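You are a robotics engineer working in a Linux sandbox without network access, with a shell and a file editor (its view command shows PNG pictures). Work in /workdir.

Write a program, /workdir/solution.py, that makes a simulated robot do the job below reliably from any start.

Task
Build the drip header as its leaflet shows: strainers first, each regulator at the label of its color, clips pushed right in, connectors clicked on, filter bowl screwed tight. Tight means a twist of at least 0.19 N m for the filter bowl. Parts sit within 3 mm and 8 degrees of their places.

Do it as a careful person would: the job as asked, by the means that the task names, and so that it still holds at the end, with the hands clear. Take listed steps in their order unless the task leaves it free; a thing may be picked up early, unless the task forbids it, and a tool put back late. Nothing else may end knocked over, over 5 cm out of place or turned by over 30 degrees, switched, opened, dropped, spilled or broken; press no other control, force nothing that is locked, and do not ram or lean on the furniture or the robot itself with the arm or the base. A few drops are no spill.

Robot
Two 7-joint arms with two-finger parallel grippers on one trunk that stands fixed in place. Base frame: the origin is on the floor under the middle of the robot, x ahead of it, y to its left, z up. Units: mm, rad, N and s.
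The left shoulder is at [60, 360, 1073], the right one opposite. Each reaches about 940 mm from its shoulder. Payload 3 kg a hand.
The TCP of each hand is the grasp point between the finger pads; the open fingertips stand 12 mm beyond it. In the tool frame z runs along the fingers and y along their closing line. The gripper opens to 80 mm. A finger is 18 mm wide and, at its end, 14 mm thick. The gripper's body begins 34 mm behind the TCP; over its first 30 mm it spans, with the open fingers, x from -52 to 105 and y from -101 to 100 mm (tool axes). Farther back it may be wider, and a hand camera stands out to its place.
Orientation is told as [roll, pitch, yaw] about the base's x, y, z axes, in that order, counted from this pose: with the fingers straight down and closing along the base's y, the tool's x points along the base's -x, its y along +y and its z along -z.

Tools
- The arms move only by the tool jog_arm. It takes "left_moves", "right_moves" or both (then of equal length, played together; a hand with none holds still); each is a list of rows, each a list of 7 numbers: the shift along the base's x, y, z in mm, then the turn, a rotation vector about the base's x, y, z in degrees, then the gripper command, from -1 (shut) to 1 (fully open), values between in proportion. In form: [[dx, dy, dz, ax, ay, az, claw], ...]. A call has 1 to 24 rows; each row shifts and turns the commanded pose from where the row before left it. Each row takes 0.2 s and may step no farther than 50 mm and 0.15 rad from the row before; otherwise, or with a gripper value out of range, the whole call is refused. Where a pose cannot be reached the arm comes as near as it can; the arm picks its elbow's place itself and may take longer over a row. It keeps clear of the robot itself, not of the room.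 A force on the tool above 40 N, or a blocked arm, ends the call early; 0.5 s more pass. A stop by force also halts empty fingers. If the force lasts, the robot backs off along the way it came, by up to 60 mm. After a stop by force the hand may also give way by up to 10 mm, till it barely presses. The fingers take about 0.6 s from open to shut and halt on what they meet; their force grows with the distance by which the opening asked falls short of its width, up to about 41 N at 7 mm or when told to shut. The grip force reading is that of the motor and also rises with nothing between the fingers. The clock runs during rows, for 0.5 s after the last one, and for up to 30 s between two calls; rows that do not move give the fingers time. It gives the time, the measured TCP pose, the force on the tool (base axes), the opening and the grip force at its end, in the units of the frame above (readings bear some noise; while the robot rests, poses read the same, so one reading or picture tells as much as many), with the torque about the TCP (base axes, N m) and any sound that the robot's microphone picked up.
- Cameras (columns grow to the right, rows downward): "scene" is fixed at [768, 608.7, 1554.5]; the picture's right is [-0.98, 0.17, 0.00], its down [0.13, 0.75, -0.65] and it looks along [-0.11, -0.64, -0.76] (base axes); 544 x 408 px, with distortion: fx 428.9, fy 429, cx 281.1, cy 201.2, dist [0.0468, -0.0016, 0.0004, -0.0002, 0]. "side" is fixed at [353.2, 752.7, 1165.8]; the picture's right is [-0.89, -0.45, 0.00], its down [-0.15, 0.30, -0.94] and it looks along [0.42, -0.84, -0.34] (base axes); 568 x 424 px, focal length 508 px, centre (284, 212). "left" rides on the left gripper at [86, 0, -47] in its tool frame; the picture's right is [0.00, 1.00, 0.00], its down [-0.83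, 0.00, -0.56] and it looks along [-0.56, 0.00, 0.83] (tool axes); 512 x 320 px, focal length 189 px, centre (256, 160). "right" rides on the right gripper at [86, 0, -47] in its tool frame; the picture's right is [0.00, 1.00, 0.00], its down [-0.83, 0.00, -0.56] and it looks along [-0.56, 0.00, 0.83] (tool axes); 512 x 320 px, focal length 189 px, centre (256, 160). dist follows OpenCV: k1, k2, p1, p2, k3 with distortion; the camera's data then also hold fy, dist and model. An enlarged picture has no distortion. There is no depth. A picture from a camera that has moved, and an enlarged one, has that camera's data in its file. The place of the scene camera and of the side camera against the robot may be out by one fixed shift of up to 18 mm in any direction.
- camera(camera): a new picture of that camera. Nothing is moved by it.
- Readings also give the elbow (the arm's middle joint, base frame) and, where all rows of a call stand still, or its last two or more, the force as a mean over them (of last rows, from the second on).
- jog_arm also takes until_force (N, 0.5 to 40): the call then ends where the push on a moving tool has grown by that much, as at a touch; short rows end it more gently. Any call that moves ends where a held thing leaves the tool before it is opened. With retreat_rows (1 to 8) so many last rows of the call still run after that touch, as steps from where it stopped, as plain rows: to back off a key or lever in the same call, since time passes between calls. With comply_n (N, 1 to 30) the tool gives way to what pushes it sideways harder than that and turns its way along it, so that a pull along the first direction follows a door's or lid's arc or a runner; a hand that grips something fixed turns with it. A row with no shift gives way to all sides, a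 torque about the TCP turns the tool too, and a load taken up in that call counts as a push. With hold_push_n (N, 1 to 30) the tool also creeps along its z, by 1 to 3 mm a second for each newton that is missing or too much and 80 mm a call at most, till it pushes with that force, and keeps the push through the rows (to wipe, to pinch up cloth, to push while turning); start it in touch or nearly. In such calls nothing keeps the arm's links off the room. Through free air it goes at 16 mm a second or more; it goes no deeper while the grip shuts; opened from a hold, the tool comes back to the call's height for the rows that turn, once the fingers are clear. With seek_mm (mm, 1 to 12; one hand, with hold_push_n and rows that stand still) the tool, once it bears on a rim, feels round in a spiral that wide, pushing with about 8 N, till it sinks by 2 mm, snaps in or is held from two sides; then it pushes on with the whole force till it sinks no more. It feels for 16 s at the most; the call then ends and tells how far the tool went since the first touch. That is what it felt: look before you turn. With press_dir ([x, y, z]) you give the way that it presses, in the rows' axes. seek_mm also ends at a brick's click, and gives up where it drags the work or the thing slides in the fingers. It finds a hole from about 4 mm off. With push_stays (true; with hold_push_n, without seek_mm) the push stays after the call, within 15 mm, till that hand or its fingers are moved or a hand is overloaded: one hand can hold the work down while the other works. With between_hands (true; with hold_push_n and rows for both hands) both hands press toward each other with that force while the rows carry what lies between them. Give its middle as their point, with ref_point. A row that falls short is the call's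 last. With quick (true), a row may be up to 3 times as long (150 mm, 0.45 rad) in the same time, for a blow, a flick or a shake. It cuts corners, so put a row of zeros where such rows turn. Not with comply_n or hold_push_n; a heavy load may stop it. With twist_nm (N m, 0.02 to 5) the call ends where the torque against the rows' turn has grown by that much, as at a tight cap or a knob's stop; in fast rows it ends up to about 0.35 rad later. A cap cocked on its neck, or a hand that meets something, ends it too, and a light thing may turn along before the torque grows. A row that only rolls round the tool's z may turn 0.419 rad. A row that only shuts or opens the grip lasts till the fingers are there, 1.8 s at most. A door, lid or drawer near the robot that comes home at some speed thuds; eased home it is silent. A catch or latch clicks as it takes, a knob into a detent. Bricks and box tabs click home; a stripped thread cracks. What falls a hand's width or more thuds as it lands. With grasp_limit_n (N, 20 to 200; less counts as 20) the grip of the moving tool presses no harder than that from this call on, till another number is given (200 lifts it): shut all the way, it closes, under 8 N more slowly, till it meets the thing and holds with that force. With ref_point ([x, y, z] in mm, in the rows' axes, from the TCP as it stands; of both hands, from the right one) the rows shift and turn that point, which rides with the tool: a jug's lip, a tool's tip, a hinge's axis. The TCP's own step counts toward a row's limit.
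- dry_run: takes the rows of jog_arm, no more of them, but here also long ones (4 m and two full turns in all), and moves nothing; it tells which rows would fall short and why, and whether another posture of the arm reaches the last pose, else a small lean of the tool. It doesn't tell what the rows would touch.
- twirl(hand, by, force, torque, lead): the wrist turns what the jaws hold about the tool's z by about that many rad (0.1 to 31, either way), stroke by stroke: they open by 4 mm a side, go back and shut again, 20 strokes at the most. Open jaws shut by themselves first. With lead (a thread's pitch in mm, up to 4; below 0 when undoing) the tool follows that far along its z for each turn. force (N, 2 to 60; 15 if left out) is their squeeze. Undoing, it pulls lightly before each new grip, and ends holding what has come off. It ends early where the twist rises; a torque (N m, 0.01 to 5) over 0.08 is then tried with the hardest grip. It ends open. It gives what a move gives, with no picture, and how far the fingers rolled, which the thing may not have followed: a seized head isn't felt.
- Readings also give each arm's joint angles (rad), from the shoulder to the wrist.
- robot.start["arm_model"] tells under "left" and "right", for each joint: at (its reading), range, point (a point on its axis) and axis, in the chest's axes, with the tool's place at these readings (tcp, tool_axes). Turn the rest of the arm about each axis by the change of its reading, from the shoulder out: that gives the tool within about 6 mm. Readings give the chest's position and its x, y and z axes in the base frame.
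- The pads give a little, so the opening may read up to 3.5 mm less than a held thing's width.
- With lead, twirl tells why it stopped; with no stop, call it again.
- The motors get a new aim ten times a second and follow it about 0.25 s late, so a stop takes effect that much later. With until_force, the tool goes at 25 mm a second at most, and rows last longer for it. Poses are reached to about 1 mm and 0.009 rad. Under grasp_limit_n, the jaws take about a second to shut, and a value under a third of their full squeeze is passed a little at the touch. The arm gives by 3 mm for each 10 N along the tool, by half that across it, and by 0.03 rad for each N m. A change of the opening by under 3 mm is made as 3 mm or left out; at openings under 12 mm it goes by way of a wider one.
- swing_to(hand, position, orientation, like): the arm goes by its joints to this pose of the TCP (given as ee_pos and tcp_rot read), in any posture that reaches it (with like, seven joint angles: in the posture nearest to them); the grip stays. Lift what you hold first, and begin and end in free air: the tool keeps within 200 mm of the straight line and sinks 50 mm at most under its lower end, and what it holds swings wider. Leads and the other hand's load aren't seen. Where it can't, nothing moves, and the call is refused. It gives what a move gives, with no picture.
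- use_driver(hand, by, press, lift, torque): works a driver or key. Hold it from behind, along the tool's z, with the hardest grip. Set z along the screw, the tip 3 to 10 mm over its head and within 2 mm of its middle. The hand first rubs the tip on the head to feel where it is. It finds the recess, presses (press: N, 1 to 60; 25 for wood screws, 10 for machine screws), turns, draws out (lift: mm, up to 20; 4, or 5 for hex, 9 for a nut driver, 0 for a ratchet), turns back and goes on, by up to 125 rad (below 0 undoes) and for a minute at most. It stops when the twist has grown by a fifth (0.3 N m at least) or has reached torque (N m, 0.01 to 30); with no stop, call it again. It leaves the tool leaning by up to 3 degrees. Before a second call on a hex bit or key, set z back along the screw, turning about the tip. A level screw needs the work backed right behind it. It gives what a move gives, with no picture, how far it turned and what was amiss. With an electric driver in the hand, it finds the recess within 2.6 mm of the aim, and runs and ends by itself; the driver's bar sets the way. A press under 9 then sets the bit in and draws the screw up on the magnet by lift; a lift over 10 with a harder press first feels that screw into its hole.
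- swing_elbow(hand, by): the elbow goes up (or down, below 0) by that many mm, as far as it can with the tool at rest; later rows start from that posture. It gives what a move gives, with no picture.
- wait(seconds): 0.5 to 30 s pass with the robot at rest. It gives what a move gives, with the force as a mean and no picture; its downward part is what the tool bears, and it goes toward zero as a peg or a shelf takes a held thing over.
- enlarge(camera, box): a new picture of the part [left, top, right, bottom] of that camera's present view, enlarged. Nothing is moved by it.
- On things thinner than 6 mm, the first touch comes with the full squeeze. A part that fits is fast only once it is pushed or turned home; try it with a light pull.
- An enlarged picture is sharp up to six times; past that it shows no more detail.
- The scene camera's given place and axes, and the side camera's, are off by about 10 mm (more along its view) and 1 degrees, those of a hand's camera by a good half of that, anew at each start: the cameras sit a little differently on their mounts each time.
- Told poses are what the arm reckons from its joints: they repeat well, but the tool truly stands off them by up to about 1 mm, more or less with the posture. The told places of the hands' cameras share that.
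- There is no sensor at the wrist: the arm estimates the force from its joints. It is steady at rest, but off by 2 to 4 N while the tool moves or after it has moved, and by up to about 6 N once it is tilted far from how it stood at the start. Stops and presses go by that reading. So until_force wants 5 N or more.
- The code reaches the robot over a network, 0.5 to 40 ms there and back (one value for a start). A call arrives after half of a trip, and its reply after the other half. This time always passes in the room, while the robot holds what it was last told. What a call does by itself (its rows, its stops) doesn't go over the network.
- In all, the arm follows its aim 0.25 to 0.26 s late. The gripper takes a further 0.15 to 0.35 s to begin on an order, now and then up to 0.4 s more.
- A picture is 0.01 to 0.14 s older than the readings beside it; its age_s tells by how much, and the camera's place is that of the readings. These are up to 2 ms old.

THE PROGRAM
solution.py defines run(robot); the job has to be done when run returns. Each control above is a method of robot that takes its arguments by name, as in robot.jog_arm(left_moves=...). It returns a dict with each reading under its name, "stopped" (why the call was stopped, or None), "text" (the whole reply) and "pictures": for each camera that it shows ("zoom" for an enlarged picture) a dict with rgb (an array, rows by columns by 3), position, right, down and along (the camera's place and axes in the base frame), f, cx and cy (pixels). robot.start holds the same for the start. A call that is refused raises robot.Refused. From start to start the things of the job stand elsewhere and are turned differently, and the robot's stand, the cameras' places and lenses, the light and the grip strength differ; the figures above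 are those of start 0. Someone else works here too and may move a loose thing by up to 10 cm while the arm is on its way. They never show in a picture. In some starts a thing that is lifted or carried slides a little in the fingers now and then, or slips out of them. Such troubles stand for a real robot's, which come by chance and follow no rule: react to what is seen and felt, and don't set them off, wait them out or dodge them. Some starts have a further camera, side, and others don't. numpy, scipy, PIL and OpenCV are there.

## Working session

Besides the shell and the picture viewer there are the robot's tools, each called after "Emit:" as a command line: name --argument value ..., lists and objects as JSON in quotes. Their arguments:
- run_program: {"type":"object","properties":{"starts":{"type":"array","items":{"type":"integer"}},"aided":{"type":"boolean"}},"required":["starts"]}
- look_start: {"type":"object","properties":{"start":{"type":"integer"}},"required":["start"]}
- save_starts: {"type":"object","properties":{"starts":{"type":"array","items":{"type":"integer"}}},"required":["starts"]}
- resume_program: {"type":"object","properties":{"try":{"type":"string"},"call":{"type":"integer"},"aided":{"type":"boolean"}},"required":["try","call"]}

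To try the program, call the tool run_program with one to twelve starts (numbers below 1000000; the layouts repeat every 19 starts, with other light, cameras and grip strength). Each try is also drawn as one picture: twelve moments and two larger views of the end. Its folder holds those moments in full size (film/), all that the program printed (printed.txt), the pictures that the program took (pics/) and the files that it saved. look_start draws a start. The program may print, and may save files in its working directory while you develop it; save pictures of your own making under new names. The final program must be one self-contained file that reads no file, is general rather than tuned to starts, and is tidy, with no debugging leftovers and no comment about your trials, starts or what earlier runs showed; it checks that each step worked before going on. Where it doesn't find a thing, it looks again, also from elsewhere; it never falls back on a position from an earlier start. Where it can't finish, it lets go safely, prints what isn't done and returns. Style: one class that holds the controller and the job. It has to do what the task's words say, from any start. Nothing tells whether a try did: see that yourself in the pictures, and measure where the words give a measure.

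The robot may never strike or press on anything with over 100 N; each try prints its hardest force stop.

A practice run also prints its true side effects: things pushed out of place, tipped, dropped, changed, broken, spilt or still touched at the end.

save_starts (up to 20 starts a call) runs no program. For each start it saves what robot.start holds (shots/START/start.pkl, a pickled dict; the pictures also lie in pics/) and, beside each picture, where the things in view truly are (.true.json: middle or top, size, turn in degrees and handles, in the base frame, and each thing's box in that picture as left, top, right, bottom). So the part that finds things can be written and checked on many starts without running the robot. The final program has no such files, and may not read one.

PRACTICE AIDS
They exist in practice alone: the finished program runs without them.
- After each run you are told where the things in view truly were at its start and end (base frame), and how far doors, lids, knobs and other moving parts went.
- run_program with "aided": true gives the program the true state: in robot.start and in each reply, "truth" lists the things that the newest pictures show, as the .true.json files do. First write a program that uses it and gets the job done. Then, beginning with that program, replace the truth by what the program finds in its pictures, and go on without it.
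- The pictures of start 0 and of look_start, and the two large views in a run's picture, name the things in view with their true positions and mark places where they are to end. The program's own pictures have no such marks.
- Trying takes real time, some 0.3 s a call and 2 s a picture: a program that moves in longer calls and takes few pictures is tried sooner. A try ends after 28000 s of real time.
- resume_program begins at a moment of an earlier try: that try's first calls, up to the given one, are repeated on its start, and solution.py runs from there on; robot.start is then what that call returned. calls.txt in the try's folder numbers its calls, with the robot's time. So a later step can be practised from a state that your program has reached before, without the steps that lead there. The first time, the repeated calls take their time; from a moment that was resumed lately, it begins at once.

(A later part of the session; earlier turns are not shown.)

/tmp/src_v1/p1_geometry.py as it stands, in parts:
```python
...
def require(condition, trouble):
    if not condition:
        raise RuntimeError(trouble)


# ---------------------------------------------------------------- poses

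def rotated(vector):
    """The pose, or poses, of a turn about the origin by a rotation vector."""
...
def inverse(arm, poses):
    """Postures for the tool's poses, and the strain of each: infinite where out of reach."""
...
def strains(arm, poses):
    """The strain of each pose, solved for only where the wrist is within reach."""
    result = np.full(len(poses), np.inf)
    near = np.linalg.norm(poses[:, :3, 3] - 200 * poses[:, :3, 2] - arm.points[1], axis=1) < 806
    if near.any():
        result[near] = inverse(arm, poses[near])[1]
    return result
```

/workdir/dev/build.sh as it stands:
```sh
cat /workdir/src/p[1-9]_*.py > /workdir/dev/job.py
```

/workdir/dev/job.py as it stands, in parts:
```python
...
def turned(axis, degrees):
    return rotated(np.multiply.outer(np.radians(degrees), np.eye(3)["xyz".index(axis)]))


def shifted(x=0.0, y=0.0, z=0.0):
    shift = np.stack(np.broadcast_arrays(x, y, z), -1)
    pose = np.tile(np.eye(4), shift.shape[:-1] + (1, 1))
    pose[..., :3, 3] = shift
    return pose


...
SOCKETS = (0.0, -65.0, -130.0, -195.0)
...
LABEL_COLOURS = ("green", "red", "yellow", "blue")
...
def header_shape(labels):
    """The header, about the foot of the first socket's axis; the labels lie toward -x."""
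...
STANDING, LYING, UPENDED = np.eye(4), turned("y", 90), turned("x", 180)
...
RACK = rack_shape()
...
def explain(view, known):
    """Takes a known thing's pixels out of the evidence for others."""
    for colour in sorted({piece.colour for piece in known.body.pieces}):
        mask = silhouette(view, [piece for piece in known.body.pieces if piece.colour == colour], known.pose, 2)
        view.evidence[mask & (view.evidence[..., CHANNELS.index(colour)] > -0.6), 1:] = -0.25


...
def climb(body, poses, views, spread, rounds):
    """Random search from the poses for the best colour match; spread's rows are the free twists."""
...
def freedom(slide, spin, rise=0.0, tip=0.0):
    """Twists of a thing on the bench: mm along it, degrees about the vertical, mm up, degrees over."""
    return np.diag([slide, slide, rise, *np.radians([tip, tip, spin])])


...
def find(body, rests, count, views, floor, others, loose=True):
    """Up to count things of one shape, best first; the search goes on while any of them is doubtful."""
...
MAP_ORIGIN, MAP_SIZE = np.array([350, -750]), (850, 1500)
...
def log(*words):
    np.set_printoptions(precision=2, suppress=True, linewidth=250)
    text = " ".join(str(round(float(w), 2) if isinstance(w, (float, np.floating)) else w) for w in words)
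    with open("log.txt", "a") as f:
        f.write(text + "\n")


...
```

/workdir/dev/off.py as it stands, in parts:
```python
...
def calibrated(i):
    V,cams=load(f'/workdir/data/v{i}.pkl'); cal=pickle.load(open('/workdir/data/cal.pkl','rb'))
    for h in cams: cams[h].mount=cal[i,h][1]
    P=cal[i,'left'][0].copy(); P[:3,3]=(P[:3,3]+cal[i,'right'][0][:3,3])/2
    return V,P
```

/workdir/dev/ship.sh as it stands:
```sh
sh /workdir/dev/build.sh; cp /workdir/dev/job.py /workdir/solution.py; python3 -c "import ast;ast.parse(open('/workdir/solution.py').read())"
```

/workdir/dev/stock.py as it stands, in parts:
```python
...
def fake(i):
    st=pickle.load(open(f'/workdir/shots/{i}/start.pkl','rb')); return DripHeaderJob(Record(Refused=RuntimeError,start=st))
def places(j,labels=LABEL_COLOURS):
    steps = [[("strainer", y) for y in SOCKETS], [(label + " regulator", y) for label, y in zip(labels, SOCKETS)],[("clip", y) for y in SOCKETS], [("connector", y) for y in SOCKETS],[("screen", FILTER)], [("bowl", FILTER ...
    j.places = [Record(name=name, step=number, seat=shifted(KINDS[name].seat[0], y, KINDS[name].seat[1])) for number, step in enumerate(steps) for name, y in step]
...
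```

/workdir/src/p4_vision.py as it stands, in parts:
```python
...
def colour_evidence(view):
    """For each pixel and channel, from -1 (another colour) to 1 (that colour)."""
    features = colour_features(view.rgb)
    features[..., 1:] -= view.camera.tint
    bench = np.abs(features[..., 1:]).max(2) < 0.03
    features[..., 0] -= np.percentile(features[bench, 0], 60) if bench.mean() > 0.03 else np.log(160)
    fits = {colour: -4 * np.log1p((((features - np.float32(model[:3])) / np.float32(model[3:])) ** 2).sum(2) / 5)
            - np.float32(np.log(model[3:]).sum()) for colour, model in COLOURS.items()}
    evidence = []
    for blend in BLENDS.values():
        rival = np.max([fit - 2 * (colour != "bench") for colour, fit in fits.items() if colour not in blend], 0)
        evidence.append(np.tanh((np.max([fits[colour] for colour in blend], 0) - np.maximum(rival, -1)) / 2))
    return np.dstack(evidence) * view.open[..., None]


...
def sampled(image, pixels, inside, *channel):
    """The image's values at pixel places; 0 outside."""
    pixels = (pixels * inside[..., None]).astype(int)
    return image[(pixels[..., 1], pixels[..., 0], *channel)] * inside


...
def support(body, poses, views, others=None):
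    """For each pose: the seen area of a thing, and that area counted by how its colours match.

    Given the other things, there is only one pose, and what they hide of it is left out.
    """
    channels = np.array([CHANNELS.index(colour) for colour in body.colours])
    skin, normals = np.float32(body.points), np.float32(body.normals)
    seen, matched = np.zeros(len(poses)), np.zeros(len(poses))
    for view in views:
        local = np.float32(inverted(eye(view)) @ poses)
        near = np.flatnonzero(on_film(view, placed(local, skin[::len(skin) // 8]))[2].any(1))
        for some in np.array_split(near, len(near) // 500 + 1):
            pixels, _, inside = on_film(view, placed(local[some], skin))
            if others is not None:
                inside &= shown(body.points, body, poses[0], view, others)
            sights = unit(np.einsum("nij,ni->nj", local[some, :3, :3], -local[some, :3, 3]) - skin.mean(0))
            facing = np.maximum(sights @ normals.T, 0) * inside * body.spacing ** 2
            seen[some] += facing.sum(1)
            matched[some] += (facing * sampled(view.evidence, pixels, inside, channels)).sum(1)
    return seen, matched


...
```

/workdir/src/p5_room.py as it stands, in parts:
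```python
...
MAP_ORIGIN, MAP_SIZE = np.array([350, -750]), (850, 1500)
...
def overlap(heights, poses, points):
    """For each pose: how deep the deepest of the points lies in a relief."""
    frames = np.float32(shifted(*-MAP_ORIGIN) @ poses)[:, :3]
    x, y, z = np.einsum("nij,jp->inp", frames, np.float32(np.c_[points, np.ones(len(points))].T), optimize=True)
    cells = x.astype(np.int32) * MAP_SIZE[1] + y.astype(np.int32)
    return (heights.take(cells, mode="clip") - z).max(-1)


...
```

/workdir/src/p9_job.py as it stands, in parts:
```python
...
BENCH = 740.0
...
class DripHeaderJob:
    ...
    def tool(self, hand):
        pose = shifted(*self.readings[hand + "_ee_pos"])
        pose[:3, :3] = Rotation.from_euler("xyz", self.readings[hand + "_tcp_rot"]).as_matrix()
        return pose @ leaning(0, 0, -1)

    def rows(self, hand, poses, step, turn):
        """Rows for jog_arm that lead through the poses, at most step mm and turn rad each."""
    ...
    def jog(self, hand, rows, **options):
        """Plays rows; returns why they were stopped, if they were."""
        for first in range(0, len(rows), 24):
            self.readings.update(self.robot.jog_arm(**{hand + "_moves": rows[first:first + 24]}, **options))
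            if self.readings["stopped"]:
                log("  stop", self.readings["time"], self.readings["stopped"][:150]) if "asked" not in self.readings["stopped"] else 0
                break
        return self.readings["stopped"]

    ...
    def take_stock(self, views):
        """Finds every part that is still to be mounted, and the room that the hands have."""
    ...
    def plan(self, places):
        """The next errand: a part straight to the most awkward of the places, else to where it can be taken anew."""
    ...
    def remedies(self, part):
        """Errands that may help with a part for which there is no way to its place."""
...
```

```bash
cd /workdir && awk '$1 ~ /^[0-9]/ {d=$2-p; if (d>12) print d, $0; p=$2}' runs/041_start70/calls.txt | cut -c1-100 | head -40; echo;  awk '$1 ~ /^[0-9]/ {d=$2-p; if (d>12) print d, $0; p=$2}' runs/038_start51/calls.txt | cut -c1-100 | head -30; sed -n 40,66p runs/041_start70/calls.txt | cut -c1-60; cat > /tmp/p.py <<'E'
from stock import *
import resource,time
def rss(): return round(resource.getrusage(resource.RUSAGE_SELF).ru_maxrss/1e3)
j=fake(13); V,P=calibrated(13); V=V[:12]; print('loaded',rss())
j.header=Record(name='header',body=header_shape(LABEL_COLOURS),pose=P); j.bench=P[2,3]; j.fixed=[j.header]; places(j)
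t=time.process_time()
for v in V: explain(v,j.header)
for f in find(RACK,[STANDING],1,V,np.full(MAP_SIZE,j.bench),j.fixed,loose=False): j.fixed.append(Record(name='rack',body=RACK,pose=f.pose))
print('rack',time.process_time()-t,rss())
job.log=lambda *a:print(a[0],round(time.process_time()-t,1),rss())
j.take_stock(V)
e=j.plan([p for p in j.places if p.step==0]); print('plan',time.process_time()-t,rss())
E
dev/py /tmp/p.py; PYTHONPATH=$PYTHONPATH:/workdir/dev python3 /tmp/p.py
```

```text
29.7 85 208.1 s jog_arm
15.5 109 275.2 s jog_arm
19.9 157 402.7 s jog_arm
12.4 172 447.6 s jog_arm
15.1 182 478.7 s jog_arm

32.5 59 151.2 s jog_arm
40 80.2 s jog_arm
41 85.5 s jog_arm
42 86.7 s jog_arm
43 86.7 s enlarge
44 95.2 s jog_arm
45 97.0 s jog_arm
46 100.7 s jog_arm
47 100.7 s enlarge
48 103.2 s jog_arm
49 103.2 s enlarge
50 106.7 s jog_arm
51 106.7 s enlarge
52 109.2 s jog_arm
53 110.1 s jog_arm
54 110.1 s enlarge
55 111.3 s jog_arm
56 116.7 s jog_arm
57 117.8 s jog_arm
58 117.8 s enlarge
59 123.2 s jog_arm
60 125.2 s jog_arm
61 128.8 s jog_arm
62 129.1 s enlarge
63 131.9 s jog_arm
64 132.2 s enlarge
65 134.9 s jog_arm
66 136.2 s jog_arm
loaded 392
rack 1.1668008470000002 392
green regulator 3.0 392
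red regulator 4.1 392
yellow regulator 5.3 392
blue regulator 6.4 392
connector 12.7 392
bowl 14.5 392
screen 16.5 392
clip 21.3 392
strainer 29.5 392
plan 37.097739922 439
loaded 392
rack 1.8676536269999997 392
green regulator 4.6 392
red regulator 6.2 392
yellow regulator 7.8 392
blue regulator 9.2 392
connector 15.9 392
bowl 17.7 392
screen 20.5 392
clip 27.8 392
strainer 35.9 392
plan 45.746728639 439
```

```bash
cd /workdir && cat > /tmp/p.py <<'E'
from stock import *
import time,tracemalloc
tracemalloc.start()
def mem(tag):
    c,p=tracemalloc.get_traced_memory(); print(tag,round(time.process_time(),1),'now',round(c/1e6),'peak',round(p/1e6)); tracemalloc.reset_peak()
j=fake(13); mem('job'); V,P=calibrated(13); mem('views'); print(len(V),V[0].evidence.dtype,V[0].evidence.nbytes/1e6); V=V[:12]
body = header_shape(["label"] * len(SOCKETS))
x, y, yaw = (axis.ravel() for axis in np.meshgrid(range(650, 1000, 30), range(-250, 400, 40), (-20, 0, 20)))
climb(body, shifted(x, y, BENCH) @ turned("z", yaw), V[2:6], freedom(20, 8), 8); mem('climb')
j.header=Record(name='header',body=header_shape(LABEL_COLOURS),pose=P); j.bench=P[2,3]; j.fixed=[j.header]; places(j)
for v in V: explain(v,j.header)
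for f in find(RACK,[STANDING],1,V,np.full(MAP_SIZE,j.bench),j.fixed,loose=False): j.fixed.append(Record(name='rack',body=RACK,pose=f.pose))
mem('rack')
job.log=lambda *a:mem(a[0])
j.take_stock(V); del V,v; mem('stock')
for k in range(6):
    e=j.plan([p for p in j.places if p.step==k]); mem('plan')
for p in j.loose[::4]:
    list(j.remedies(p)); mem('remedies '+p.name)
E
dev/py /tmp/p.py
```

```text
bash: 26551 Killed                     dev/py /tmp/p.py
```

```bash
cd /workdir && python3 - <<'E'
def sub(p,old,new):
    s=open(p).read(); assert s.count(old)==1,(p,old); open(p,'w').write(s.replace(old,new))
sub('src/p1_geometry.py','''        raise RuntimeError(trouble)
''','''        raise RuntimeError(trouble)


def batches(indices, size=400):
    return [indices[first:first + size] for first in range(0, len(indices), size)]
''')
sub('src/p1_geometry.py','''    if near.any():
        result[near] = inverse(arm, poses[near])[1]
''','''    for some in batches(np.flatnonzero(near)):
        result[some] = inverse(arm, poses[some])[1]
''')
sub('src/p4_vision.py','''        for some in np.array_split(near, len(near) // 500 + 1):
''','''        for some in batches(near):
''')
sub('src/p4_vision.py','''    return np.dstack(evidence) * view.open[..., None]
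''','''    return np.float16(np.dstack(evidence) * view.open[..., None])
''')
sub('src/p4_vision.py','''    return image[(pixels[..., 1], pixels[..., 0], *channel)] * inside
''','''    return image[(pixels[..., 1], pixels[..., 0], *channel)].astype(np.float32) * inside
''')
sub('src/p5_room.py','''    frames = np.float32(shifted(*-MAP_ORIGIN) @ poses)[:, :3]
    x, y, z = np.einsum("nij,jp->inp", frames, np.float32(np.c_[points, np.ones(len(points))].T), optimize=True)
    cells = x.astype(np.int32) * MAP_SIZE[1] + y.astype(np.int32)
    return (heights.take(cells, mode="clip") - z).max(-1)
''','''    frames = np.float32(shifted(*-MAP_ORIGIN) @ poses)[:, :3].swapaxes(0, 1)
    points, depths = np.float32(np.c_[points, np.ones(len(points))].T), np.zeros(len(poses))
    for some in batches(np.arange(len(poses)), 50):
        x, y, z = frames[:, some] @ points
        cells = x.astype(np.int32) * MAP_SIZE[1] + y.astype(np.int32)
        depths[some] = (heights.take(cells, mode="clip") - z).max(-1)
    return depths
''')
sub('src/p9_job.py','''        for first in range(0, len(rows), 24):
            self.readings.update(self.robot.jog_arm(**{hand + "_moves": rows[first:first + 24]}, **options))
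''','''        for some in batches(rows, 24):
            self.readings.update(self.robot.jog_arm(**{hand + "_moves": some}, **options))
''')
E
sed -i 's/def batches(indices, size=400):/def batches(items, size=400):/; s/return \[indices\[first:first + size\] for first in range(0, len(indices), size)\]/return [items[first:first + size] for first in range(0, len(items), size)]/' src/p1_geometry.py
sed -i 's/^import time,tracemalloc/import time,resource/; s/^tracemalloc.start()//; s/^    c,p=tracemalloc.*/    print(tag,round(time.process_time(),1),round(resource.getrusage(resource.RUSAGE_SELF).ru_maxrss\/1e3))/' /tmp/p.py; (ulimit -v 3000000; dev/py -u /tmp/p.py 2>&1 | tail -40)
```

```text
job 0.5 98
views 2.9 295
22 float16 4.58752
climb 3.5 295
rack 4.4 295
green regulator 5.9 295
red regulator 7.0 295
yellow regulator 7.9 295
blue regulator 8.7 295
connector 12.5 295
bowl 13.5 295
screen 14.9 295
clip 19.2 295
strainer 24.6 295
stock 24.6 295
plan 29.7 295
plan 31.8 295
plan 33.1 295
plan 34.8 295
plan 35.3 295
plan 35.8 295
remedies green regulator 73.3 295
remedies connector 76.4 295
remedies bowl 115.3 295
remedies clip 128.8 295
remedies strainer 336.5 295
```

```bash
cd /workdir && dev/py dev/stock.py 0 5 9 14 18 2>&1 | cut -c1-90; python3 dev/final.py; (setsid nohup sh -c 'for i in $(seq 1 400); do echo $(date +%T) $(free -m | sed -n 2p) $(ps -eo rss,comm | grep -i python | awk "{printf \"%d \", \$1/1000}"); sleep 10; done' > /tmp/mem.log 2>&1 &) ; sleep 1; cat /tmp/mem.log
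```

```text
0 2 18 [0, 0, 1, 0, 1, 'conn', 1, 1, 'bowl', 0, 1, 0, 1, 0, 1, 0, 0, 1] rack [ 756. -353.]
5 2 18 [1, 0, 0, 0, 'conn', 1, 1, 1, 'bowl', 2, 0, 1, 1, 1, 2, 1, 1, 1] rack [ 755. -298.]
9 2 18 [1, 2, 1, 2, 'conn', 1, 1, 1, 'bowl', 3, 2, 2, 2, 2, 2, 2, 2, 2] rack [ 755. -301.]
14 2 18 [2, 1, 2, 1, 0, 1, 'conn', 1, 'bowl', 0, 1, 1, 1, 1, 1, 1, 1, 2] rack [ 854. -299.
18 2 18 [3, 2, 2, 2, 2, 2, 'conn', 1, 'bowl', 1, 1, 0, 1, 2, 1, 1, 1, 1] rack [ 754. -398.
1460 lines
bash: line 247: setsid: command not found
```

Emit:
run_program --starts '[73,74,75,77,78,80,81,83,86,88,90,91]'

```text
start 73: the program ran to its end; ended at 1439 s after 718 calls; force stops 0; side effects: none; picture: runs/042_start73/film.png
truly, at the start (base frame, mm): mesh strainer middle [641.0, 159.0, 769.0], turned 35.0 degrees; green flow regulator middle [820.0, -331.0, 777.0], turned -20.0 degrees; locking clip middle [592.0, 64.0, 749.0], turned -94.0 degrees; mesh strainer middle [645.0, 264.0, 769.0], turned 2.0 degrees; red flow regulator middle [649.0, -229.0, 754.0], turned -108.0 degrees; locking clip middle [676.0, 68.0, 749.0], turned -159.0 degrees; mesh strainer middle [753.0, 316.0, 769.0], turned 165.0 degrees; yellow flow regulator middle [787.0, -268.0, 781.0], turned -90.0 degrees; locking clip middle [646.0, -37.0, 749.0], turned -94.0 degrees; mesh strainer middle [626.0, 335.0, 769.0], turned 150.0 degrees; blue flow regulator middle [662.0, -411.0, 777.0], turned 114.0 degrees; locking clip middle [660.0, -101.0, 749.0], turned -47.0 degrees; filter screen middle [702.0, 355.0, 770.0], turned 10.0 degrees; hose connector middle [646.0, -172.0, 753.0], turned 169.0 degrees; hose connector middle [581.0, -223.0, 753.0], turned -70.0 degrees; hose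 connector middle [634.0, -288.0, 753.0], turned -74.0 degrees
truly, at the end (base frame, mm): mesh strainer middle [775.0, -20.0, 813.0], turned -156.0 degrees; green flow regulator middle [775.0, 45.0, 840.0], turned -107.0 degrees; locking clip middle [763.0, 45.0, 825.0], turned -91.0 degrees; mesh strainer middle [775.0, 45.0, 813.0], turned -12.0 degrees; red flow regulator middle [774.0, -20.0, 840.0], turned -6.0 degrees; locking clip middle [762.0, -151.0, 825.0], turned -89.0 degrees; mesh strainer middle [775.0, -149.0, 813.0], turned -94.0 degrees; yellow flow regulator middle [774.0, -85.0, 840.0], turned -85.0 degrees; locking clip middle [763.0, -20.0, 825.0], turned -90.0 degrees; mesh strainer middle [775.0, -85.0, 813.0], turned -54.0 degrees; blue flow regulator middle [775.0, -150.0, 840.0], turned -51.0 degrees; locking clip middle [762.0, -85.0, 825.0], turned -90.0 degrees; filter screen middle [775.0, 135.0, 838.0], turned 164.0 degrees; hose connector middle [775.0, -150.0, 881.0], turned -161.0 degrees; hose connector middle [774.0, -20.0, 881.0], turned 61.0 degrees; hose connector middle [775.0, 45.0, 881.0], turned 83.0 degrees
Setback: the bowl is not where it was
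The drip header is built.

start 74: the program ran to its end; ended at 1169 s after 589 calls; force stops 1, the hardest at 40 N; side effects: none; picture: runs/042_start74/film.png
truly, at the start (base frame, mm): mesh strainer middle [670.0, 187.0, 769.0], turned -92.0 degrees; green flow regulator middle [897.0, -260.0, 777.0], turned -61.0 degrees; locking clip middle [636.0, 239.0, 749.0], turned 96.0 degrees; mesh strainer middle [617.0, 387.0, 769.0], turned 143.0 degrees; red flow regulator middle [723.0, -168.0, 781.0], turned -90.0 degrees; locking clip middle [608.0, 170.0, 749.0], turned -40.0 degrees; mesh strainer middle [720.0, 361.0, 769.0], turned 119.0 degrees; yellow flow regulator middle [918.0, -186.0, 777.0], turned -80.0 degrees; locking clip middle [661.0, 96.0, 749.0], turned -46.0 degrees; mesh strainer middle [674.0, 426.0, 769.0], turned 26.0 degrees; blue flow regulator middle [654.0, -307.0, 777.0], turned -67.0 degrees; locking clip middle [605.0, 32.0, 749.0], turned 77.0 degrees; filter screen middle [593.0, 327.0, 770.0], turned -21.0 degrees; hose connector middle [611.0, -32.0, 753.0], turned 50.0 degrees; hose connector middle [687.0, -106.0, 762.0], turned -69.0 degrees; hose connector middle [611.0, -189.0, 753.0], turned 172.0 degrees
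truly, at the end (base frame, mm): mesh strainer middle [775.0, 80.0, 813.0], turned 81.0 degrees; green flow regulator middle [775.0, 145.0, 840.0], turned -67.0 degrees; locking clip middle [763.0, 144.0, 825.0], turned -90.0 degrees; mesh strainer middle [775.0, -51.0, 813.0], turned -73.0 degrees; red flow regulator middle [775.0, 80.0, 840.0], turned -80.0 degrees; locking clip middle [763.0, 14.0, 825.0], turned -90.0 degrees; mesh strainer middle [775.0, 145.0, 813.0], turned -108.0 degrees; yellow flow regulator middle [775.0, 15.0, 840.0], turned -38.0 degrees; locking clip middle [762.0, 81.0, 825.0], turned -90.0 degrees; mesh strainer middle [775.0, 15.0, 813.0], turned 179.0 degrees; blue flow regulator middle [774.0, -50.0, 840.0], turned 128.0 degrees; locking clip middle [762.0, -51.0, 825.0], turned -89.0 degrees; filter screen middle [775.0, 235.0, 838.0], turned 154.0 degrees; hose connector middle [774.0, -50.0, 881.0], turned 100.0 degrees; hose connector middle [775.0, 15.0, 881.0], turned -85.0 degrees; hose connector middle [775.0, 80.0, 881.0], turned 98.0 degrees
The drip header is built.

start 75: the program ran to its end; ended at 1166 s after 591 calls; force stops 1, the hardest at 40 N; side effects: none; picture: runs/042_start75/film.png
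truly, at the start (base frame, mm): mesh strainer middle [618.0, 127.0, 769.0], turned 78.0 degrees; green flow regulator middle [899.0, -380.0, 777.0], turned -123.0 degrees; locking clip middle [631.0, 58.0, 749.0], turned 71.0 degrees; mesh strainer middle [667.0, 114.0, 769.0], turned 20.0 degrees; red flow regulator middle [723.0, -368.0, 781.0], turned -90.0 degrees; locking clip middle [661.0, -39.0, 749.0], turned -68.0 degrees; mesh strainer middle [684.0, 171.0, 769.0], turned 158.0 degrees; yellow flow regulator middle [802.0, -315.0, 777.0], turned -167.0 degrees; locking clip middle [623.0, -122.0, 749.0], turned -135.0 degrees; mesh strainer middle [644.0, 285.0, 769.0], turned -133.0 degrees; blue flow regulator middle [723.0, -432.0, 781.0], turned -90.0 degrees; locking clip middle [637.0, -196.0, 749.0], turned 81.0 degrees; filter screen middle [633.0, 197.0, 770.0], turned -44.0 degrees; hose connector middle [666.0, -305.0, 753.0], turned -140.0 degrees; hose connector middle [593.0, -366.0, 753.0], turned -30.0 degrees; hose connector middle [662.0, -472.0, 753.0], turned 95.0 degrees
truly, at the end (base frame, mm): mesh strainer middle [775.0, -55.0, 813.0], turned -110.0 degrees; green flow regulator middle [775.0, -55.0, 840.0], turned -94.0 degrees; locking clip middle [763.0, -120.0, 825.0], turned -89.0 degrees; mesh strainer middle [775.0, -249.0, 813.0], turned -13.0 degrees; red flow regulator middle [775.0, -121.0, 840.0], turned 55.0 degrees; locking clip middle [762.0, -250.0, 825.0], turned -90.0 degrees; mesh strainer middle [775.0, -120.0, 813.0], turned -16.0 degrees; yellow flow regulator middle [776.0, -185.0, 840.0], turned 114.0 degrees; locking clip middle [762.0, -55.0, 825.0], turned -90.0 degrees; mesh strainer middle [775.0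, -184.0, 813.0], turned -174.0 degrees; blue flow regulator middle [775.0, -250.0, 840.0], turned 144.0 degrees; locking clip middle [763.0, -185.0, 825.0], turned -90.0 degrees; filter screen middle [775.0, 35.0, 838.0], turned 130.0 degrees; hose connector middle [775.0, -250.0, 881.0], turned -152.0 degrees; hose connector middle [775.0, -121.0, 881.0], turned -161.0 degrees; hose connector middle [775.0, -55.0, 881.0], turned 79.0 degrees
The drip header is built.

start 77: the program ran to its end; ended at 1263 s after 651 calls; force stops 0; side effects: none; picture: runs/042_start77/film.png
truly, at the start (base frame, mm): mesh strainer middle [624.0, 98.0, 769.0], turned 1.0 degrees; green flow regulator middle [694.0, -417.0, 777.0], turned 55.0 degrees; locking clip middle [686.0, 130.0, 749.0], turned 125.0 degrees; mesh strainer middle [704.0, 239.0, 769.0], turned -93.0 degrees; red flow regulator middle [773.0, -268.0, 781.0], turned -90.0 degrees; locking clip middle [692.0, 14.0, 749.0], turned 155.0 degrees; mesh strainer middle [722.0, 291.0, 769.0], turned 138.0 degrees; yellow flow regulator middle [903.0, -243.0, 777.0], turned 121.0 degrees; locking clip middle [686.0, -95.0, 749.0], turned -75.0 degrees; mesh strainer middle [677.0, 372.0, 769.0], turned 46.0 degrees; blue flow regulator middle [773.0, -332.0, 781.0], turned -90.0 degrees; locking clip middle [749.0, -120.0, 749.0], turned 9.0 degrees; filter screen middle [651.0, 231.0, 770.0], turned -72.0 degrees; hose connector middle [646.0, -170.0, 753.0], turned -40.0 degrees; hose connector middle [649.0, -239.0, 753.0], turned 160.0 degrees; hose connector middle [703.0, -218.0, 762.0], turned -90.0 degrees
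truly, at the end (base frame, mm): mesh strainer middle [825.0, 45.0, 813.0], turned -179.0 degrees; green flow regulator middle [825.0, 46.0, 840.0], turned -120.0 degrees; locking clip middle [813.0, 45.0, 825.0], turned -90.0 degrees; mesh strainer middle [825.0, -149.0, 813.0], turned -107.0 degrees; red flow regulator middle [825.0, -20.0, 840.0], turned 35.0 degrees; locking clip middle [813.0, -20.0, 825.0], turned -90.0 degrees; mesh strainer middle [826.0, -85.0, 813.0], turned -35.0 degrees; yellow flow regulator middle [825.0, -85.0, 840.0], turned 151.0 degrees; locking clip middle [812.0, -150.0, 825.0], turned -90.0 degrees; mesh strainer middle [826.0, -20.0, 813.0], turned -157.0 degrees; blue flow regulator middle [825.0, -151.0, 840.0], turned 33.0 degrees; locking clip middle [812.0, -85.0, 825.0], turned -90.0 degrees; filter screen middle [825.0, 134.0, 838.0], turned 110.0 degrees; hose connector middle [825.0, -85.0, 881.0], turned 111.0 degrees; hose connector middle [825.0, -151.0, 881.0], turned 111.0 degrees; hose connector middle [825.0, -20.0, 881.0], turned 97.0 degrees
The drip header is built.

start 78: the program ran to its end; ended at 1264 s after 642 calls; force stops 0; side effects: none; picture: runs/042_start78/film.png
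truly, at the start (base frame, mm): mesh strainer middle [661.0, 253.0, 769.0], turned 113.0 degrees; green flow regulator middle [881.0, -188.0, 777.0], turned 70.0 degrees; locking clip middle [669.0, 175.0, 749.0], turned -45.0 degrees; mesh strainer middle [573.0, 259.0, 769.0], turned -92.0 degrees; red flow regulator middle [716.0, -111.0, 777.0], turned 164.0 degrees; locking clip middle [571.0, 199.0, 749.0], turned -6.0 degrees; mesh strainer middle [670.0, 430.0, 769.0], turned -8.0 degrees; yellow flow regulator middle [787.0, -168.0, 781.0], turned -90.0 degrees; locking clip middle [648.0, 64.0, 749.0], turned -96.0 degrees; mesh strainer middle [645.0, 552.0, 769.0], turned 107.0 degrees; blue flow regulator middle [833.0, -281.0, 777.0], turned 171.0 degrees; locking clip middle [636.0, -9.0, 749.0], turned 77.0 degrees; filter screen middle [584.0, 371.0, 770.0], turned -116.0 degrees; hose connector middle [645.0, -92.0, 753.0], turned -120.0 degrees; hose connector middle [604.0, -170.0, 753.0], turned 157.0 degrees; hose connector middle [661.0, -238.0, 753.0], turned 16.0 degrees
truly, at the end (base frame, mm): mesh strainer middle [774.0, 80.0, 813.0], turned -76.0 degrees; green flow regulator middle [775.0, 146.0, 840.0], turned 59.0 degrees; locking clip middle [762.0, 15.0, 825.0], turned -90.0 degrees; mesh strainer middle [775.0, 15.0, 813.0], turned -119.0 degrees; red flow regulator middle [775.0, 80.0, 840.0], turned 174.0 degrees; locking clip middle [763.0, 146.0, 825.0], turned -90.0 degrees; mesh strainer middle [775.0, -50.0, 813.0], turned 135.0 degrees; yellow flow regulator middle [774.0, 15.0, 840.0], turned 6.0 degrees; locking clip middle [762.0, -50.0, 825.0], turned -89.0 degrees; mesh strainer middle [775.0, 145.0, 813.0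], turned -106.0 degrees; blue flow regulator middle [775.0, -51.0, 840.0], turned -174.0 degrees; locking clip middle [763.0, 80.0, 825.0], turned -90.0 degrees; filter screen middle [774.0, 235.0, 838.0], turned 54.0 degrees; hose connector middle [775.0, 80.0, 881.0], turned 100.0 degrees; hose connector middle [775.0, -51.0, 881.0], turned 101.0 degrees; hose connector middle [775.0, 146.0, 881.0], turned 99.0 degrees
Setback: the right arm was stopped: stopped in row 4 (right hand): the held thing left the tool; the commanded pose is now the measured one
The drip header is built.

start 80: the program ran to its end; ended at 1178 s after 604 calls; force stops 0; side effects: none; picture: runs/042_start80/film.png
truly, at the start (base frame, mm): mesh strainer middle [692.0, 186.0, 769.0], turned -60.0 degrees; green flow regulator middle [802.0, -534.0, 777.0], turned -48.0 degrees; locking clip middle [659.0, 39.0, 749.0], turned 134.0 degrees; mesh strainer middle [659.0, 105.0, 769.0], turned 164.0 degrees; red flow regulator middle [705.0, -322.0, 777.0], turned 153.0 degrees; locking clip middle [592.0, -51.0, 749.0], turned 169.0 degrees; mesh strainer middle [574.0, 115.0, 769.0], turned -70.0 degrees; yellow flow regulator middle [763.0, -326.0, 777.0], turned 111.0 degrees; locking clip middle [662.0, -112.0, 749.0], turned -16.0 degrees; mesh strainer middle [650.0, 268.0, 769.0], turned -118.0 degrees; blue flow regulator middle [601.0, -526.0, 777.0], turned 104.0 degrees; locking clip middle [669.0, -199.0, 749.0], turned -6.0 degrees; filter screen middle [804.0, 308.0, 770.0], turned 122.0 degrees; hose connector middle [589.0, -217.0, 753.0], turned 96.0 degrees; hose connector middle [625.0, -291.0, 753.0], turned -21.0 degrees; hose connector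 middle [603.0, -435.0, 753.0], turned -178.0 degrees
truly, at the end (base frame, mm): mesh strainer middle [776.0, -250.0, 813.0], turned -87.0 degrees; green flow regulator middle [775.0, -55.0, 840.0], turned -16.0 degrees; locking clip middle [762.0, -120.0, 825.0], turned -91.0 degrees; mesh strainer middle [775.0, -185.0, 813.0], turned 138.0 degrees; red flow regulator middle [776.0, -120.0, 840.0], turned 30.0 degrees; locking clip middle [763.0, -250.0, 825.0], turned -90.0 degrees; mesh strainer middle [774.0, -56.0, 813.0], turned 107.0 degrees; yellow flow regulator middle [775.0, -185.0, 840.0], turned 2.0 degrees; locking clip middle [762.0, -56.0, 825.0], turned -89.0 degrees; mesh strainer middle [775.0, -120.0, 813.0], turned 38.0 degrees; blue flow regulator middle [775.0, -250.0, 840.0], turned -46.0 degrees; locking clip middle [762.0, -185.0, 825.0], turned -92.0 degrees; filter screen middle [775.0, 35.0, 838.0], turned 102.0 degrees; hose connector middle [775.0, -55.0, 881.0], turned 78.0 degrees; hose connector middle [775.0, -250.0, 881.0], turned -160.0 degrees; hose connector middle [776.0, -120.0, 881.0], turned -161.0 degrees
The drip header is built.

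start 81: the program ran to its end; ended at 1273 s after 654 calls; force stops 1, the hardest at 40 N; side effects: none; picture: runs/042_start81/film.png
truly, at the start (base frame, mm): mesh strainer middle [618.0, 148.0, 769.0], turned -48.0 degrees; green flow regulator middle [877.0, -350.0, 777.0], turned 45.0 degrees; locking clip middle [683.0, 108.0, 749.0], turned 50.0 degrees; mesh strainer middle [630.0, 190.0, 769.0], turned 167.0 degrees; red flow regulator middle [723.0, -268.0, 781.0], turned -90.0 degrees; locking clip middle [655.0, 43.0, 749.0], turned 75.0 degrees; mesh strainer middle [739.0, 317.0, 769.0], turned 166.0 degrees; yellow flow regulator middle [787.0, -268.0, 781.0], turned -90.0 degrees; locking clip middle [608.0, -42.0, 749.0], turned 140.0 degrees; mesh strainer middle [715.0, 265.0, 769.0], turned 94.0 degrees; blue flow regulator middle [723.0, -332.0, 781.0], turned -90.0 degrees; locking clip middle [571.0, -169.0, 749.0], turned 165.0 degrees; filter screen middle [730.0, 416.0, 770.0], turned 21.0 degrees; hose connector middle [641.0, -120.0, 753.0], turned 127.0 degrees; hose connector middle [636.0, -220.0, 753.0], turned 0.0 degrees; hose connector middle [585.0, -284.0, 753.0], turned -141.0 degrees
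truly, at the end (base frame, mm): mesh strainer middle [776.0, -20.0, 813.0], turned 123.0 degrees; green flow regulator middle [775.0, 45.0, 840.0], turned 43.0 degrees; locking clip middle [763.0, 45.0, 825.0], turned -90.0 degrees; mesh strainer middle [775.0, 46.0, 813.0], turned 152.0 degrees; red flow regulator middle [775.0, -20.0, 840.0], turned 20.0 degrees; locking clip middle [762.0, -151.0, 825.0], turned -89.0 degrees; mesh strainer middle [775.0, -151.0, 813.0], turned 114.0 degrees; yellow flow regulator middle [775.0, -85.0, 840.0], turned -83.0 degrees; locking clip middle [762.0, -20.0, 825.0], turned -90.0 degrees; mesh strainer middle [775.0, -85.0, 813.0], turned -136.0 degrees; blue flow regulator middle [775.0, -150.0, 840.0], turned 136.0 degrees; locking clip middle [763.0, -85.0, 825.0], turned -90.0 degrees; filter screen middle [775.0, 135.0, 838.0], turned 131.0 degrees; hose connector middle [775.0, -150.0, 881.0], turned -160.0 degrees; hose connector middle [776.0, 45.0, 881.0], turned 101.0 degrees; hose connector middle [775.0, -85.0, 881.0], turned 78.0 degrees
The drip header is built.

start 83: the program ran to its end; ended at 1162 s after 586 calls; force stops 0; side effects: none; picture: runs/042_start83/film.png
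truly, at the start (base frame, mm): mesh strainer middle [577.0, 65.0, 769.0], turned 155.0 degrees; green flow regulator middle [814.0, -459.0, 777.0], turned -102.0 degrees; locking clip middle [643.0, 77.0, 749.0], turned -134.0 degrees; mesh strainer middle [751.0, 236.0, 769.0], turned -88.0 degrees; red flow regulator middle [723.0, -318.0, 781.0], turned -90.0 degrees; locking clip middle [616.0, -11.0, 749.0], turned -98.0 degrees; mesh strainer middle [613.0, 172.0, 769.0], turned -89.0 degrees; yellow flow regulator middle [864.0, -251.0, 754.0], turned -21.0 degrees; locking clip middle [588.0, -73.0, 749.0], turned 2.0 degrees; mesh strainer middle [702.0, 260.0, 769.0], turned 139.0 degrees; blue flow regulator middle [748.0, -477.0, 754.0], turned -2.0 degrees; locking clip middle [587.0, -165.0, 749.0], turned 35.0 degrees; filter screen middle [831.0, 331.0, 770.0], turned -171.0 degrees; hose connector middle [671.0, -156.0, 753.0], turned -56.0 degrees; hose connector middle [640.0, -291.0, 753.0], turned -3.0 degrees; hose connector middle [583.0, -258.0, 753.0], turned 179.0 degrees
truly, at the end (base frame, mm): mesh strainer middle [775.0, -70.0, 813.0], turned -24.0 degrees; green flow regulator middle [775.0, -5.0, 840.0], turned -68.0 degrees; locking clip middle [762.0, -201.0, 825.0], turned -89.0 degrees; mesh strainer middle [775.0, -135.0, 813.0], turned -124.0 degrees; red flow regulator middle [775.0, -70.0, 840.0], turned 71.0 degrees; locking clip middle [763.0, -70.0, 825.0], turned -90.0 degrees; mesh strainer middle [775.0, -4.0, 813.0], turned -110.0 degrees; yellow flow regulator middle [775.0, -134.0, 840.0], turned 87.0 degrees; locking clip middle [763.0, -6.0, 825.0], turned -89.0 degrees; mesh strainer middle [775.0, -201.0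, 813.0], turned -159.0 degrees; blue flow regulator middle [775.0, -200.0, 840.0], turned 77.0 degrees; locking clip middle [762.0, -135.0, 825.0], turned -90.0 degrees; filter screen middle [775.0, 84.0, 838.0], turned -105.0 degrees; hose connector middle [775.0, -70.0, 881.0], turned 80.0 degrees; hose connector middle [775.0, -200.0, 881.0], turned -159.0 degrees; hose connector middle [775.0, -5.0, 881.0], turned 118.0 degrees
The drip header is built.

start 86: the program ran to its end; ended at 1187 s after 599 calls; force stops 0; side effects: none; picture: runs/042_start86/film.png
truly, at the start (base frame, mm): mesh strainer middle [671.0, 54.0, 769.0], turned 41.0 degrees; green flow regulator middle [874.0, -347.0, 777.0], turned -27.0 degrees; locking clip middle [604.0, 111.0, 749.0], turned -35.0 degrees; mesh strainer middle [621.0, 182.0, 769.0], turned -95.0 degrees; red flow regulator middle [691.0, -271.0, 777.0], turned -19.0 degrees; locking clip middle [601.0, 40.0, 749.0], turned -81.0 degrees; mesh strainer middle [703.0, 339.0, 769.0], turned -75.0 degrees; yellow flow regulator middle [763.0, -226.0, 777.0], turned 57.0 degrees; locking clip middle [644.0, -40.0, 749.0], turned 68.0 degrees; mesh strainer middle [726.0, 432.0, 769.0], turned 128.0 degrees; blue flow regulator middle [723.0, -332.0, 781.0], turned -90.0 degrees; locking clip middle [650.0, -114.0, 749.0], turned -100.0 degrees; filter screen middle [666.0, 154.0, 770.0], turned 16.0 degrees; hose connector middle [620.0, -170.0, 753.0], turned 11.0 degrees; hose connector middle [558.0, -258.0, 753.0], turned 80.0 degrees; hose connector middle [657.0, -346.0, 762.0], turned -60.0 degrees
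truly, at the end (base frame, mm): mesh strainer middle [775.0, 45.0, 813.0], turned 38.0 degrees; green flow regulator middle [775.0, 45.0, 840.0], turned -29.0 degrees; locking clip middle [762.0, -20.0, 825.0], turned -90.0 degrees; mesh strainer middle [775.0, -20.0, 813.0], turned 74.0 degrees; red flow regulator middle [775.0, -20.0, 840.0], turned 113.0 degrees; locking clip middle [762.0, 46.0, 825.0], turned -90.0 degrees; mesh strainer middle [775.0, -150.0, 813.0], turned 17.0 degrees; yellow flow regulator middle [775.0, -85.0, 840.0], turned -41.0 degrees; locking clip middle [763.0, -150.0, 825.0], turned -90.0 degrees; mesh strainer middle [775.0, -85.0, 813.0], turned -124.0 degrees; blue flow regulator middle [776.0, -151.0, 840.0], turned 58.0 degrees; locking clip middle [763.0, -85.0, 825.0], turned -89.0 degrees; filter screen middle [775.0, 134.0, 838.0], turned -158.0 degrees; hose connector middle [775.0, 45.0, 881.0], turned 99.0 degrees; hose connector middle [776.0, -151.0, 881.0], turned -161.0 degrees; hose connector middle [775.0, -20.0, 881.0], turned 131.0 degrees
The drip header is built.

start 88: the program ran to its end; ended at 1303 s after 670 calls; force stops 0; side effects: none; picture: runs/042_start88/film.png
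truly, at the start (base frame, mm): mesh strainer middle [630.0, 278.0, 769.0], turned -111.0 degrees; green flow regulator middle [872.0, -181.0, 777.0], turned -103.0 degrees; locking clip middle [673.0, 250.0, 749.0], turned 175.0 degrees; mesh strainer middle [735.0, 280.0, 769.0], turned -89.0 degrees; red flow regulator middle [773.0, -118.0, 781.0], turned -90.0 degrees; locking clip middle [700.0, 167.0, 749.0], turned -99.0 degrees; mesh strainer middle [827.0, 470.0, 769.0], turned -77.0 degrees; yellow flow regulator middle [773.0, -72.0, 754.0], turned -108.0 degrees; locking clip middle [706.0, 115.0, 749.0], turned 89.0 degrees; mesh strainer middle [634.0, 411.0, 769.0], turned 50.0 degrees; blue flow regulator middle [799.0, -322.0, 777.0], turned 150.0 degrees; locking clip middle [719.0, 43.0, 749.0], turned 6.0 degrees; filter screen middle [716.0, 345.0, 770.0], turned -178.0 degrees; hose connector middle [647.0, 66.0, 753.0], turned -78.0 degrees; hose connector middle [722.0, -55.0, 753.0], turned 173.0 degrees; hose connector middle [673.0, -134.0, 753.0], turned 90.0 degrees
truly, at the end (base frame, mm): mesh strainer middle [825.0, 130.0, 813.0], turned 66.0 degrees; green flow regulator middle [825.0, 195.0, 840.0], turned -53.0 degrees; locking clip middle [813.0, 0.0, 825.0], turned -90.0 degrees; mesh strainer middle [825.0, 195.0, 813.0], turned 175.0 degrees; red flow regulator middle [825.0, 130.0, 840.0], turned -75.0 degrees; locking clip middle [813.0, 195.0, 825.0], turned -90.0 degrees; mesh strainer middle [825.0, 64.0, 813.0], turned -29.0 degrees; yellow flow regulator middle [825.0, 65.0, 840.0], turned 21.0 degrees; locking clip middle [813.0, 66.0, 825.0], turned -90.0 degrees; mesh strainer middle [825.0, 0.0, 813.0],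 turned -160.0 degrees; blue flow regulator middle [825.0, -1.0, 840.0], turned 165.0 degrees; locking clip middle [813.0, 129.0, 825.0], turned -90.0 degrees; filter screen middle [825.0, 284.0, 838.0], turned 43.0 degrees; hose connector middle [825.0, 65.0, 881.0], turned 110.0 degrees; hose connector middle [825.0, 0.0, 881.0], turned 170.0 degrees; hose connector middle [825.0, 130.0, 881.0], turned 131.0 degrees
The drip header is built.

start 90: the program ran to its end; ended at 1499 s after 784 calls; force stops 0; side effects: none; picture: runs/042_start90/film.png
truly, at the start (base frame, mm): mesh strainer middle [748.0, 128.0, 769.0], turned -1.0 degrees; green flow regulator middle [887.0, -332.0, 781.0], turned -90.0 degrees; locking clip middle [757.0, 194.0, 749.0], turned -11.0 degrees; mesh strainer middle [712.0, 249.0, 769.0], turned 168.0 degrees; red flow regulator middle [823.0, -268.0, 781.0], turned -90.0 degrees; locking clip middle [706.0, 26.0, 749.0], turned 74.0 degrees; mesh strainer middle [766.0, 314.0, 769.0], turned -111.0 degrees; yellow flow regulator middle [935.0, -230.0, 754.0], turned 180.0 degrees; locking clip middle [756.0, -33.0, 749.0], turned -84.0 degrees; mesh strainer middle [689.0, 403.0, 769.0], turned -69.0 degrees; blue flow regulator middle [839.0, -423.0, 777.0], turned 179.0 degrees; locking clip middle [682.0, -149.0, 749.0], turned -158.0 degrees; filter screen middle [677.0, 126.0, 770.0], turned -84.0 degrees; hose connector middle [779.0, -190.0, 753.0], turned -176.0 degrees; hose connector middle [705.0, -223.0, 753.0], turned -81.0 degrees; hose connector middle [716.0, -325.0, 753.0], turned 160.0 degrees
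truly, at the end (base frame, mm): mesh strainer middle [875.0, -21.0, 813.0], turned -12.0 degrees; green flow regulator middle [875.0, 44.0, 840.0], turned -93.0 degrees; locking clip middle [863.0, 45.0, 825.0], turned -90.0 degrees; mesh strainer middle [875.0, -85.0, 813.0], turned 142.0 degrees; red flow regulator middle [875.0, -20.0, 840.0], turned -80.0 degrees; locking clip middle [862.0, -20.0, 825.0], turned -89.0 degrees; mesh strainer middle [875.0, -149.0, 813.0], turned -31.0 degrees; yellow flow regulator middle [875.0, -85.0, 840.0], turned 114.0 degrees; locking clip middle [863.0, -150.0, 825.0], turned -90.0 degrees; mesh strainer middle [875.0, 44.0, 813.0], turned 86.0 degrees; blue flow regulator middle [875.0, -150.0, 840.0], turned -165.0 degrees; locking clip middle [862.0, -85.0, 825.0], turned -89.0 degrees; filter screen middle [875.0, 135.0, 838.0], turned 78.0 degrees; hose connector middle [875.0, -85.0, 881.0], turned 145.0 degrees; hose connector middle [875.0, 44.0, 881.0], turned 91.0 degrees; hose connector middle [876.0, -20.0, 881.0], turned 112.0 degrees
Setback: the header was not found
The drip header is built.

start 91: the program ran to its end; ended at 1352 s after 668 calls; force stops 0; side effects: none; picture: runs/042_start91/film.png
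truly, at the start (base frame, mm): mesh strainer middle [723.0, 210.0, 769.0], turned 14.0 degrees; green flow regulator middle [935.0, -224.0, 777.0], turned -35.0 degrees; locking clip middle [623.0, 234.0, 749.0], turned 10.0 degrees; mesh strainer middle [746.0, 340.0, 769.0], turned -27.0 degrees; red flow regulator middle [758.0, -113.0, 777.0], turned 36.0 degrees; locking clip middle [659.0, 157.0, 749.0], turned -78.0 degrees; mesh strainer middle [666.0, 373.0, 769.0], turned -60.0 degrees; yellow flow regulator middle [940.0, -172.0, 777.0], turned 175.0 degrees; locking clip middle [700.0, 89.0, 749.0], turned 133.0 degrees; mesh strainer middle [638.0, 528.0, 769.0], turned 104.0 degrees; blue flow regulator middle [754.0, -301.0, 761.0], turned 5.0 degrees; locking clip middle [710.0, 0.0, 749.0], turned -93.0 degrees; filter screen middle [679.0, 214.0, 770.0], turned 179.0 degrees; hose connector middle [733.0, -44.0, 753.0], turned -116.0 degrees; hose connector middle [657.0, -106.0, 753.0], turned 47.0 degrees; hose connector middle [638.0, -203.0, 753.0], turned -152.0 degrees
truly, at the end (base frame, mm): mesh strainer middle [825.0, -50.0, 813.0], turned -34.0 degrees; green flow regulator middle [825.0, 145.0, 840.0], turned -45.0 degrees; locking clip middle [812.0, 80.0, 825.0], turned -90.0 degrees; mesh strainer middle [825.0, 80.0, 813.0], turned -177.0 degrees; red flow regulator middle [825.0, 81.0, 840.0], turned 65.0 degrees; locking clip middle [812.0, 15.0, 825.0], turned -90.0 degrees; mesh strainer middle [825.0, 15.0, 813.0], turned 98.0 degrees; yellow flow regulator middle [825.0, 15.0, 840.0], turned -169.0 degrees; locking clip middle [813.0, -50.0, 825.0], turned -90.0 degrees; mesh strainer middle [825.0, 145.0, 813.0],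 turned -104.0 degrees; blue flow regulator middle [825.0, -51.0, 840.0], turned 124.0 degrees; locking clip middle [813.0, 145.0, 825.0], turned -89.0 degrees; filter screen middle [825.0, 235.0, 838.0], turned -5.0 degrees; hose connector middle [825.0, -51.0, 881.0], turned 110.0 degrees; hose connector middle [824.0, 145.0, 881.0], turned 103.0 degrees; hose connector middle [825.0, 15.0, 881.0], turned 120.0 degrees
Setback: the clip is not where it was
Setback: the bowl is not where it was
The drip header is built.
```

```bash
cd /workdir; head -5 runs/042_start74/calls.txt; for s in 74 75 81; do echo $s; grep -vn "jog_arm$\|enlarge$" runs/042_start$s/calls.txt | head; done; ls runs/042_start74 runs/042_start74/film; grep -h "^  stop" runs/0{19,22,28,29,34,38}_*/log.txt | grep -v "left the tool" | cut -c1-200
```

```text
1 2.6 s jog_arm
2 5.2 s jog_arm
3 10.3 s jog_arm
4 10.3 s enlarge
5 15.7 s jog_arm
74
75
81
runs/042_start74:
calls.txt
film
film.png
pics
printed.txt
solution.py

runs/042_start74/film:
00_0s.png
01_33s.png
02_70s.png
03_113s.png
04_199s.png
05_285s.png
06_401s.png
07_555s.png
08_766s.png
09_901s.png
10_1053s.png
11_1169s.png
  stop 974.1 stopped in row 24 (right hand): the force on the tool passed its limit at 40 N (the readings are from after the stop); the commanded pose is now the m
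```

```bash
cd /workdir && python3 - <<'E'
p='src/p9_job.py'; s=open(p).read()
old='''log("  stop", self.readings["time"], self.readings["stopped"][:150]) if "asked" not in self.readings["stopped"] else 0'''
new='''log("  stop", self.readings["time"], self.readings["stopped"][:150], options, len(some), np.array(some[0]), self.tool(hand)[:3, 3], self.tool(hand)[:3, 2], np.array(self.readings[hand + "_force"]), np.array(self.readings[hand + "_joint angles"])) if "asked" not in self.readings["stopped"] else 0'''
assert old in s; open(p,'w').write(s.replace(old,new))
E
sh dev/ship.sh; grep -B6 -A6 "passed its limit" runs/0{19,22,28,29,34,38}_*/log.txt | cut -c1-220
```

```text
runs/022_start53/log.txt- eased 10.78 [-1.1 -0.2  1.9]
runs/022_start53/log.txt- pushed -0.85 [-1.5 -0.5  1.6] ['heard: snap']
runs/022_start53/log.txt- seated 0.5:0.57/0.96 6.4:0.34/0.82 10.0:0.17/0.69 15.4:0.00/0.63 [-0.26 -0.49  0.51] [ 0.    0.01 -0.  ]
runs/022_start53/log.txt-ERRAND 950.4 drag connector right -1.64 [673.4  -12.4  753.57] 0 [745.15 -47.35 782.53] [ 0.4   0.14 -0.91] [ 0.4   0.14 -0.91]
runs/022_start53/log.txt- hover [-0.48 -0.88 -0.11] [-0.   -0.   -0.04] 0.68 0.94
runs/022_start53/log.txt- hover [-0.37 -0.85 -0.3 ] [-0.   -0.   -0.04] 0.75 0.94
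runs/022_start53/log.txt:  stop 974.1 stopped in row 24 (right hand): the force on the tool passed its limit at 40 N (the readings are from after the stop); the commanded pose is now the m
runs/022_start53/log.txt-connector 1 [662.  -5. 753.] 0.00 0.71/0.51
runs/022_start53/log.txt-screen 1 [680. 214. 770.] 1.00 0.62/0.74
runs/022_start53/log.txt-bowl 1 [912. 363. 765.] 0.00 0.45/0.42
runs/022_start53/log.txt-ERRAND 1032.0 insert connector right 0.9 -195.0 26.9 [666.43  -7.71 757.07] [ 0.63 -0.33 -0.71] [ 0.66  0.24 -0.71]
runs/022_start53/log.txt- hover [-0.5   0.07 -1.91] [0.   0.   0.01] 0.69 0.91
runs/022_start53/log.txt- hover [-0.81  0.01 -2.57] [0.   0.01 0.01] 0.75 0.92
```

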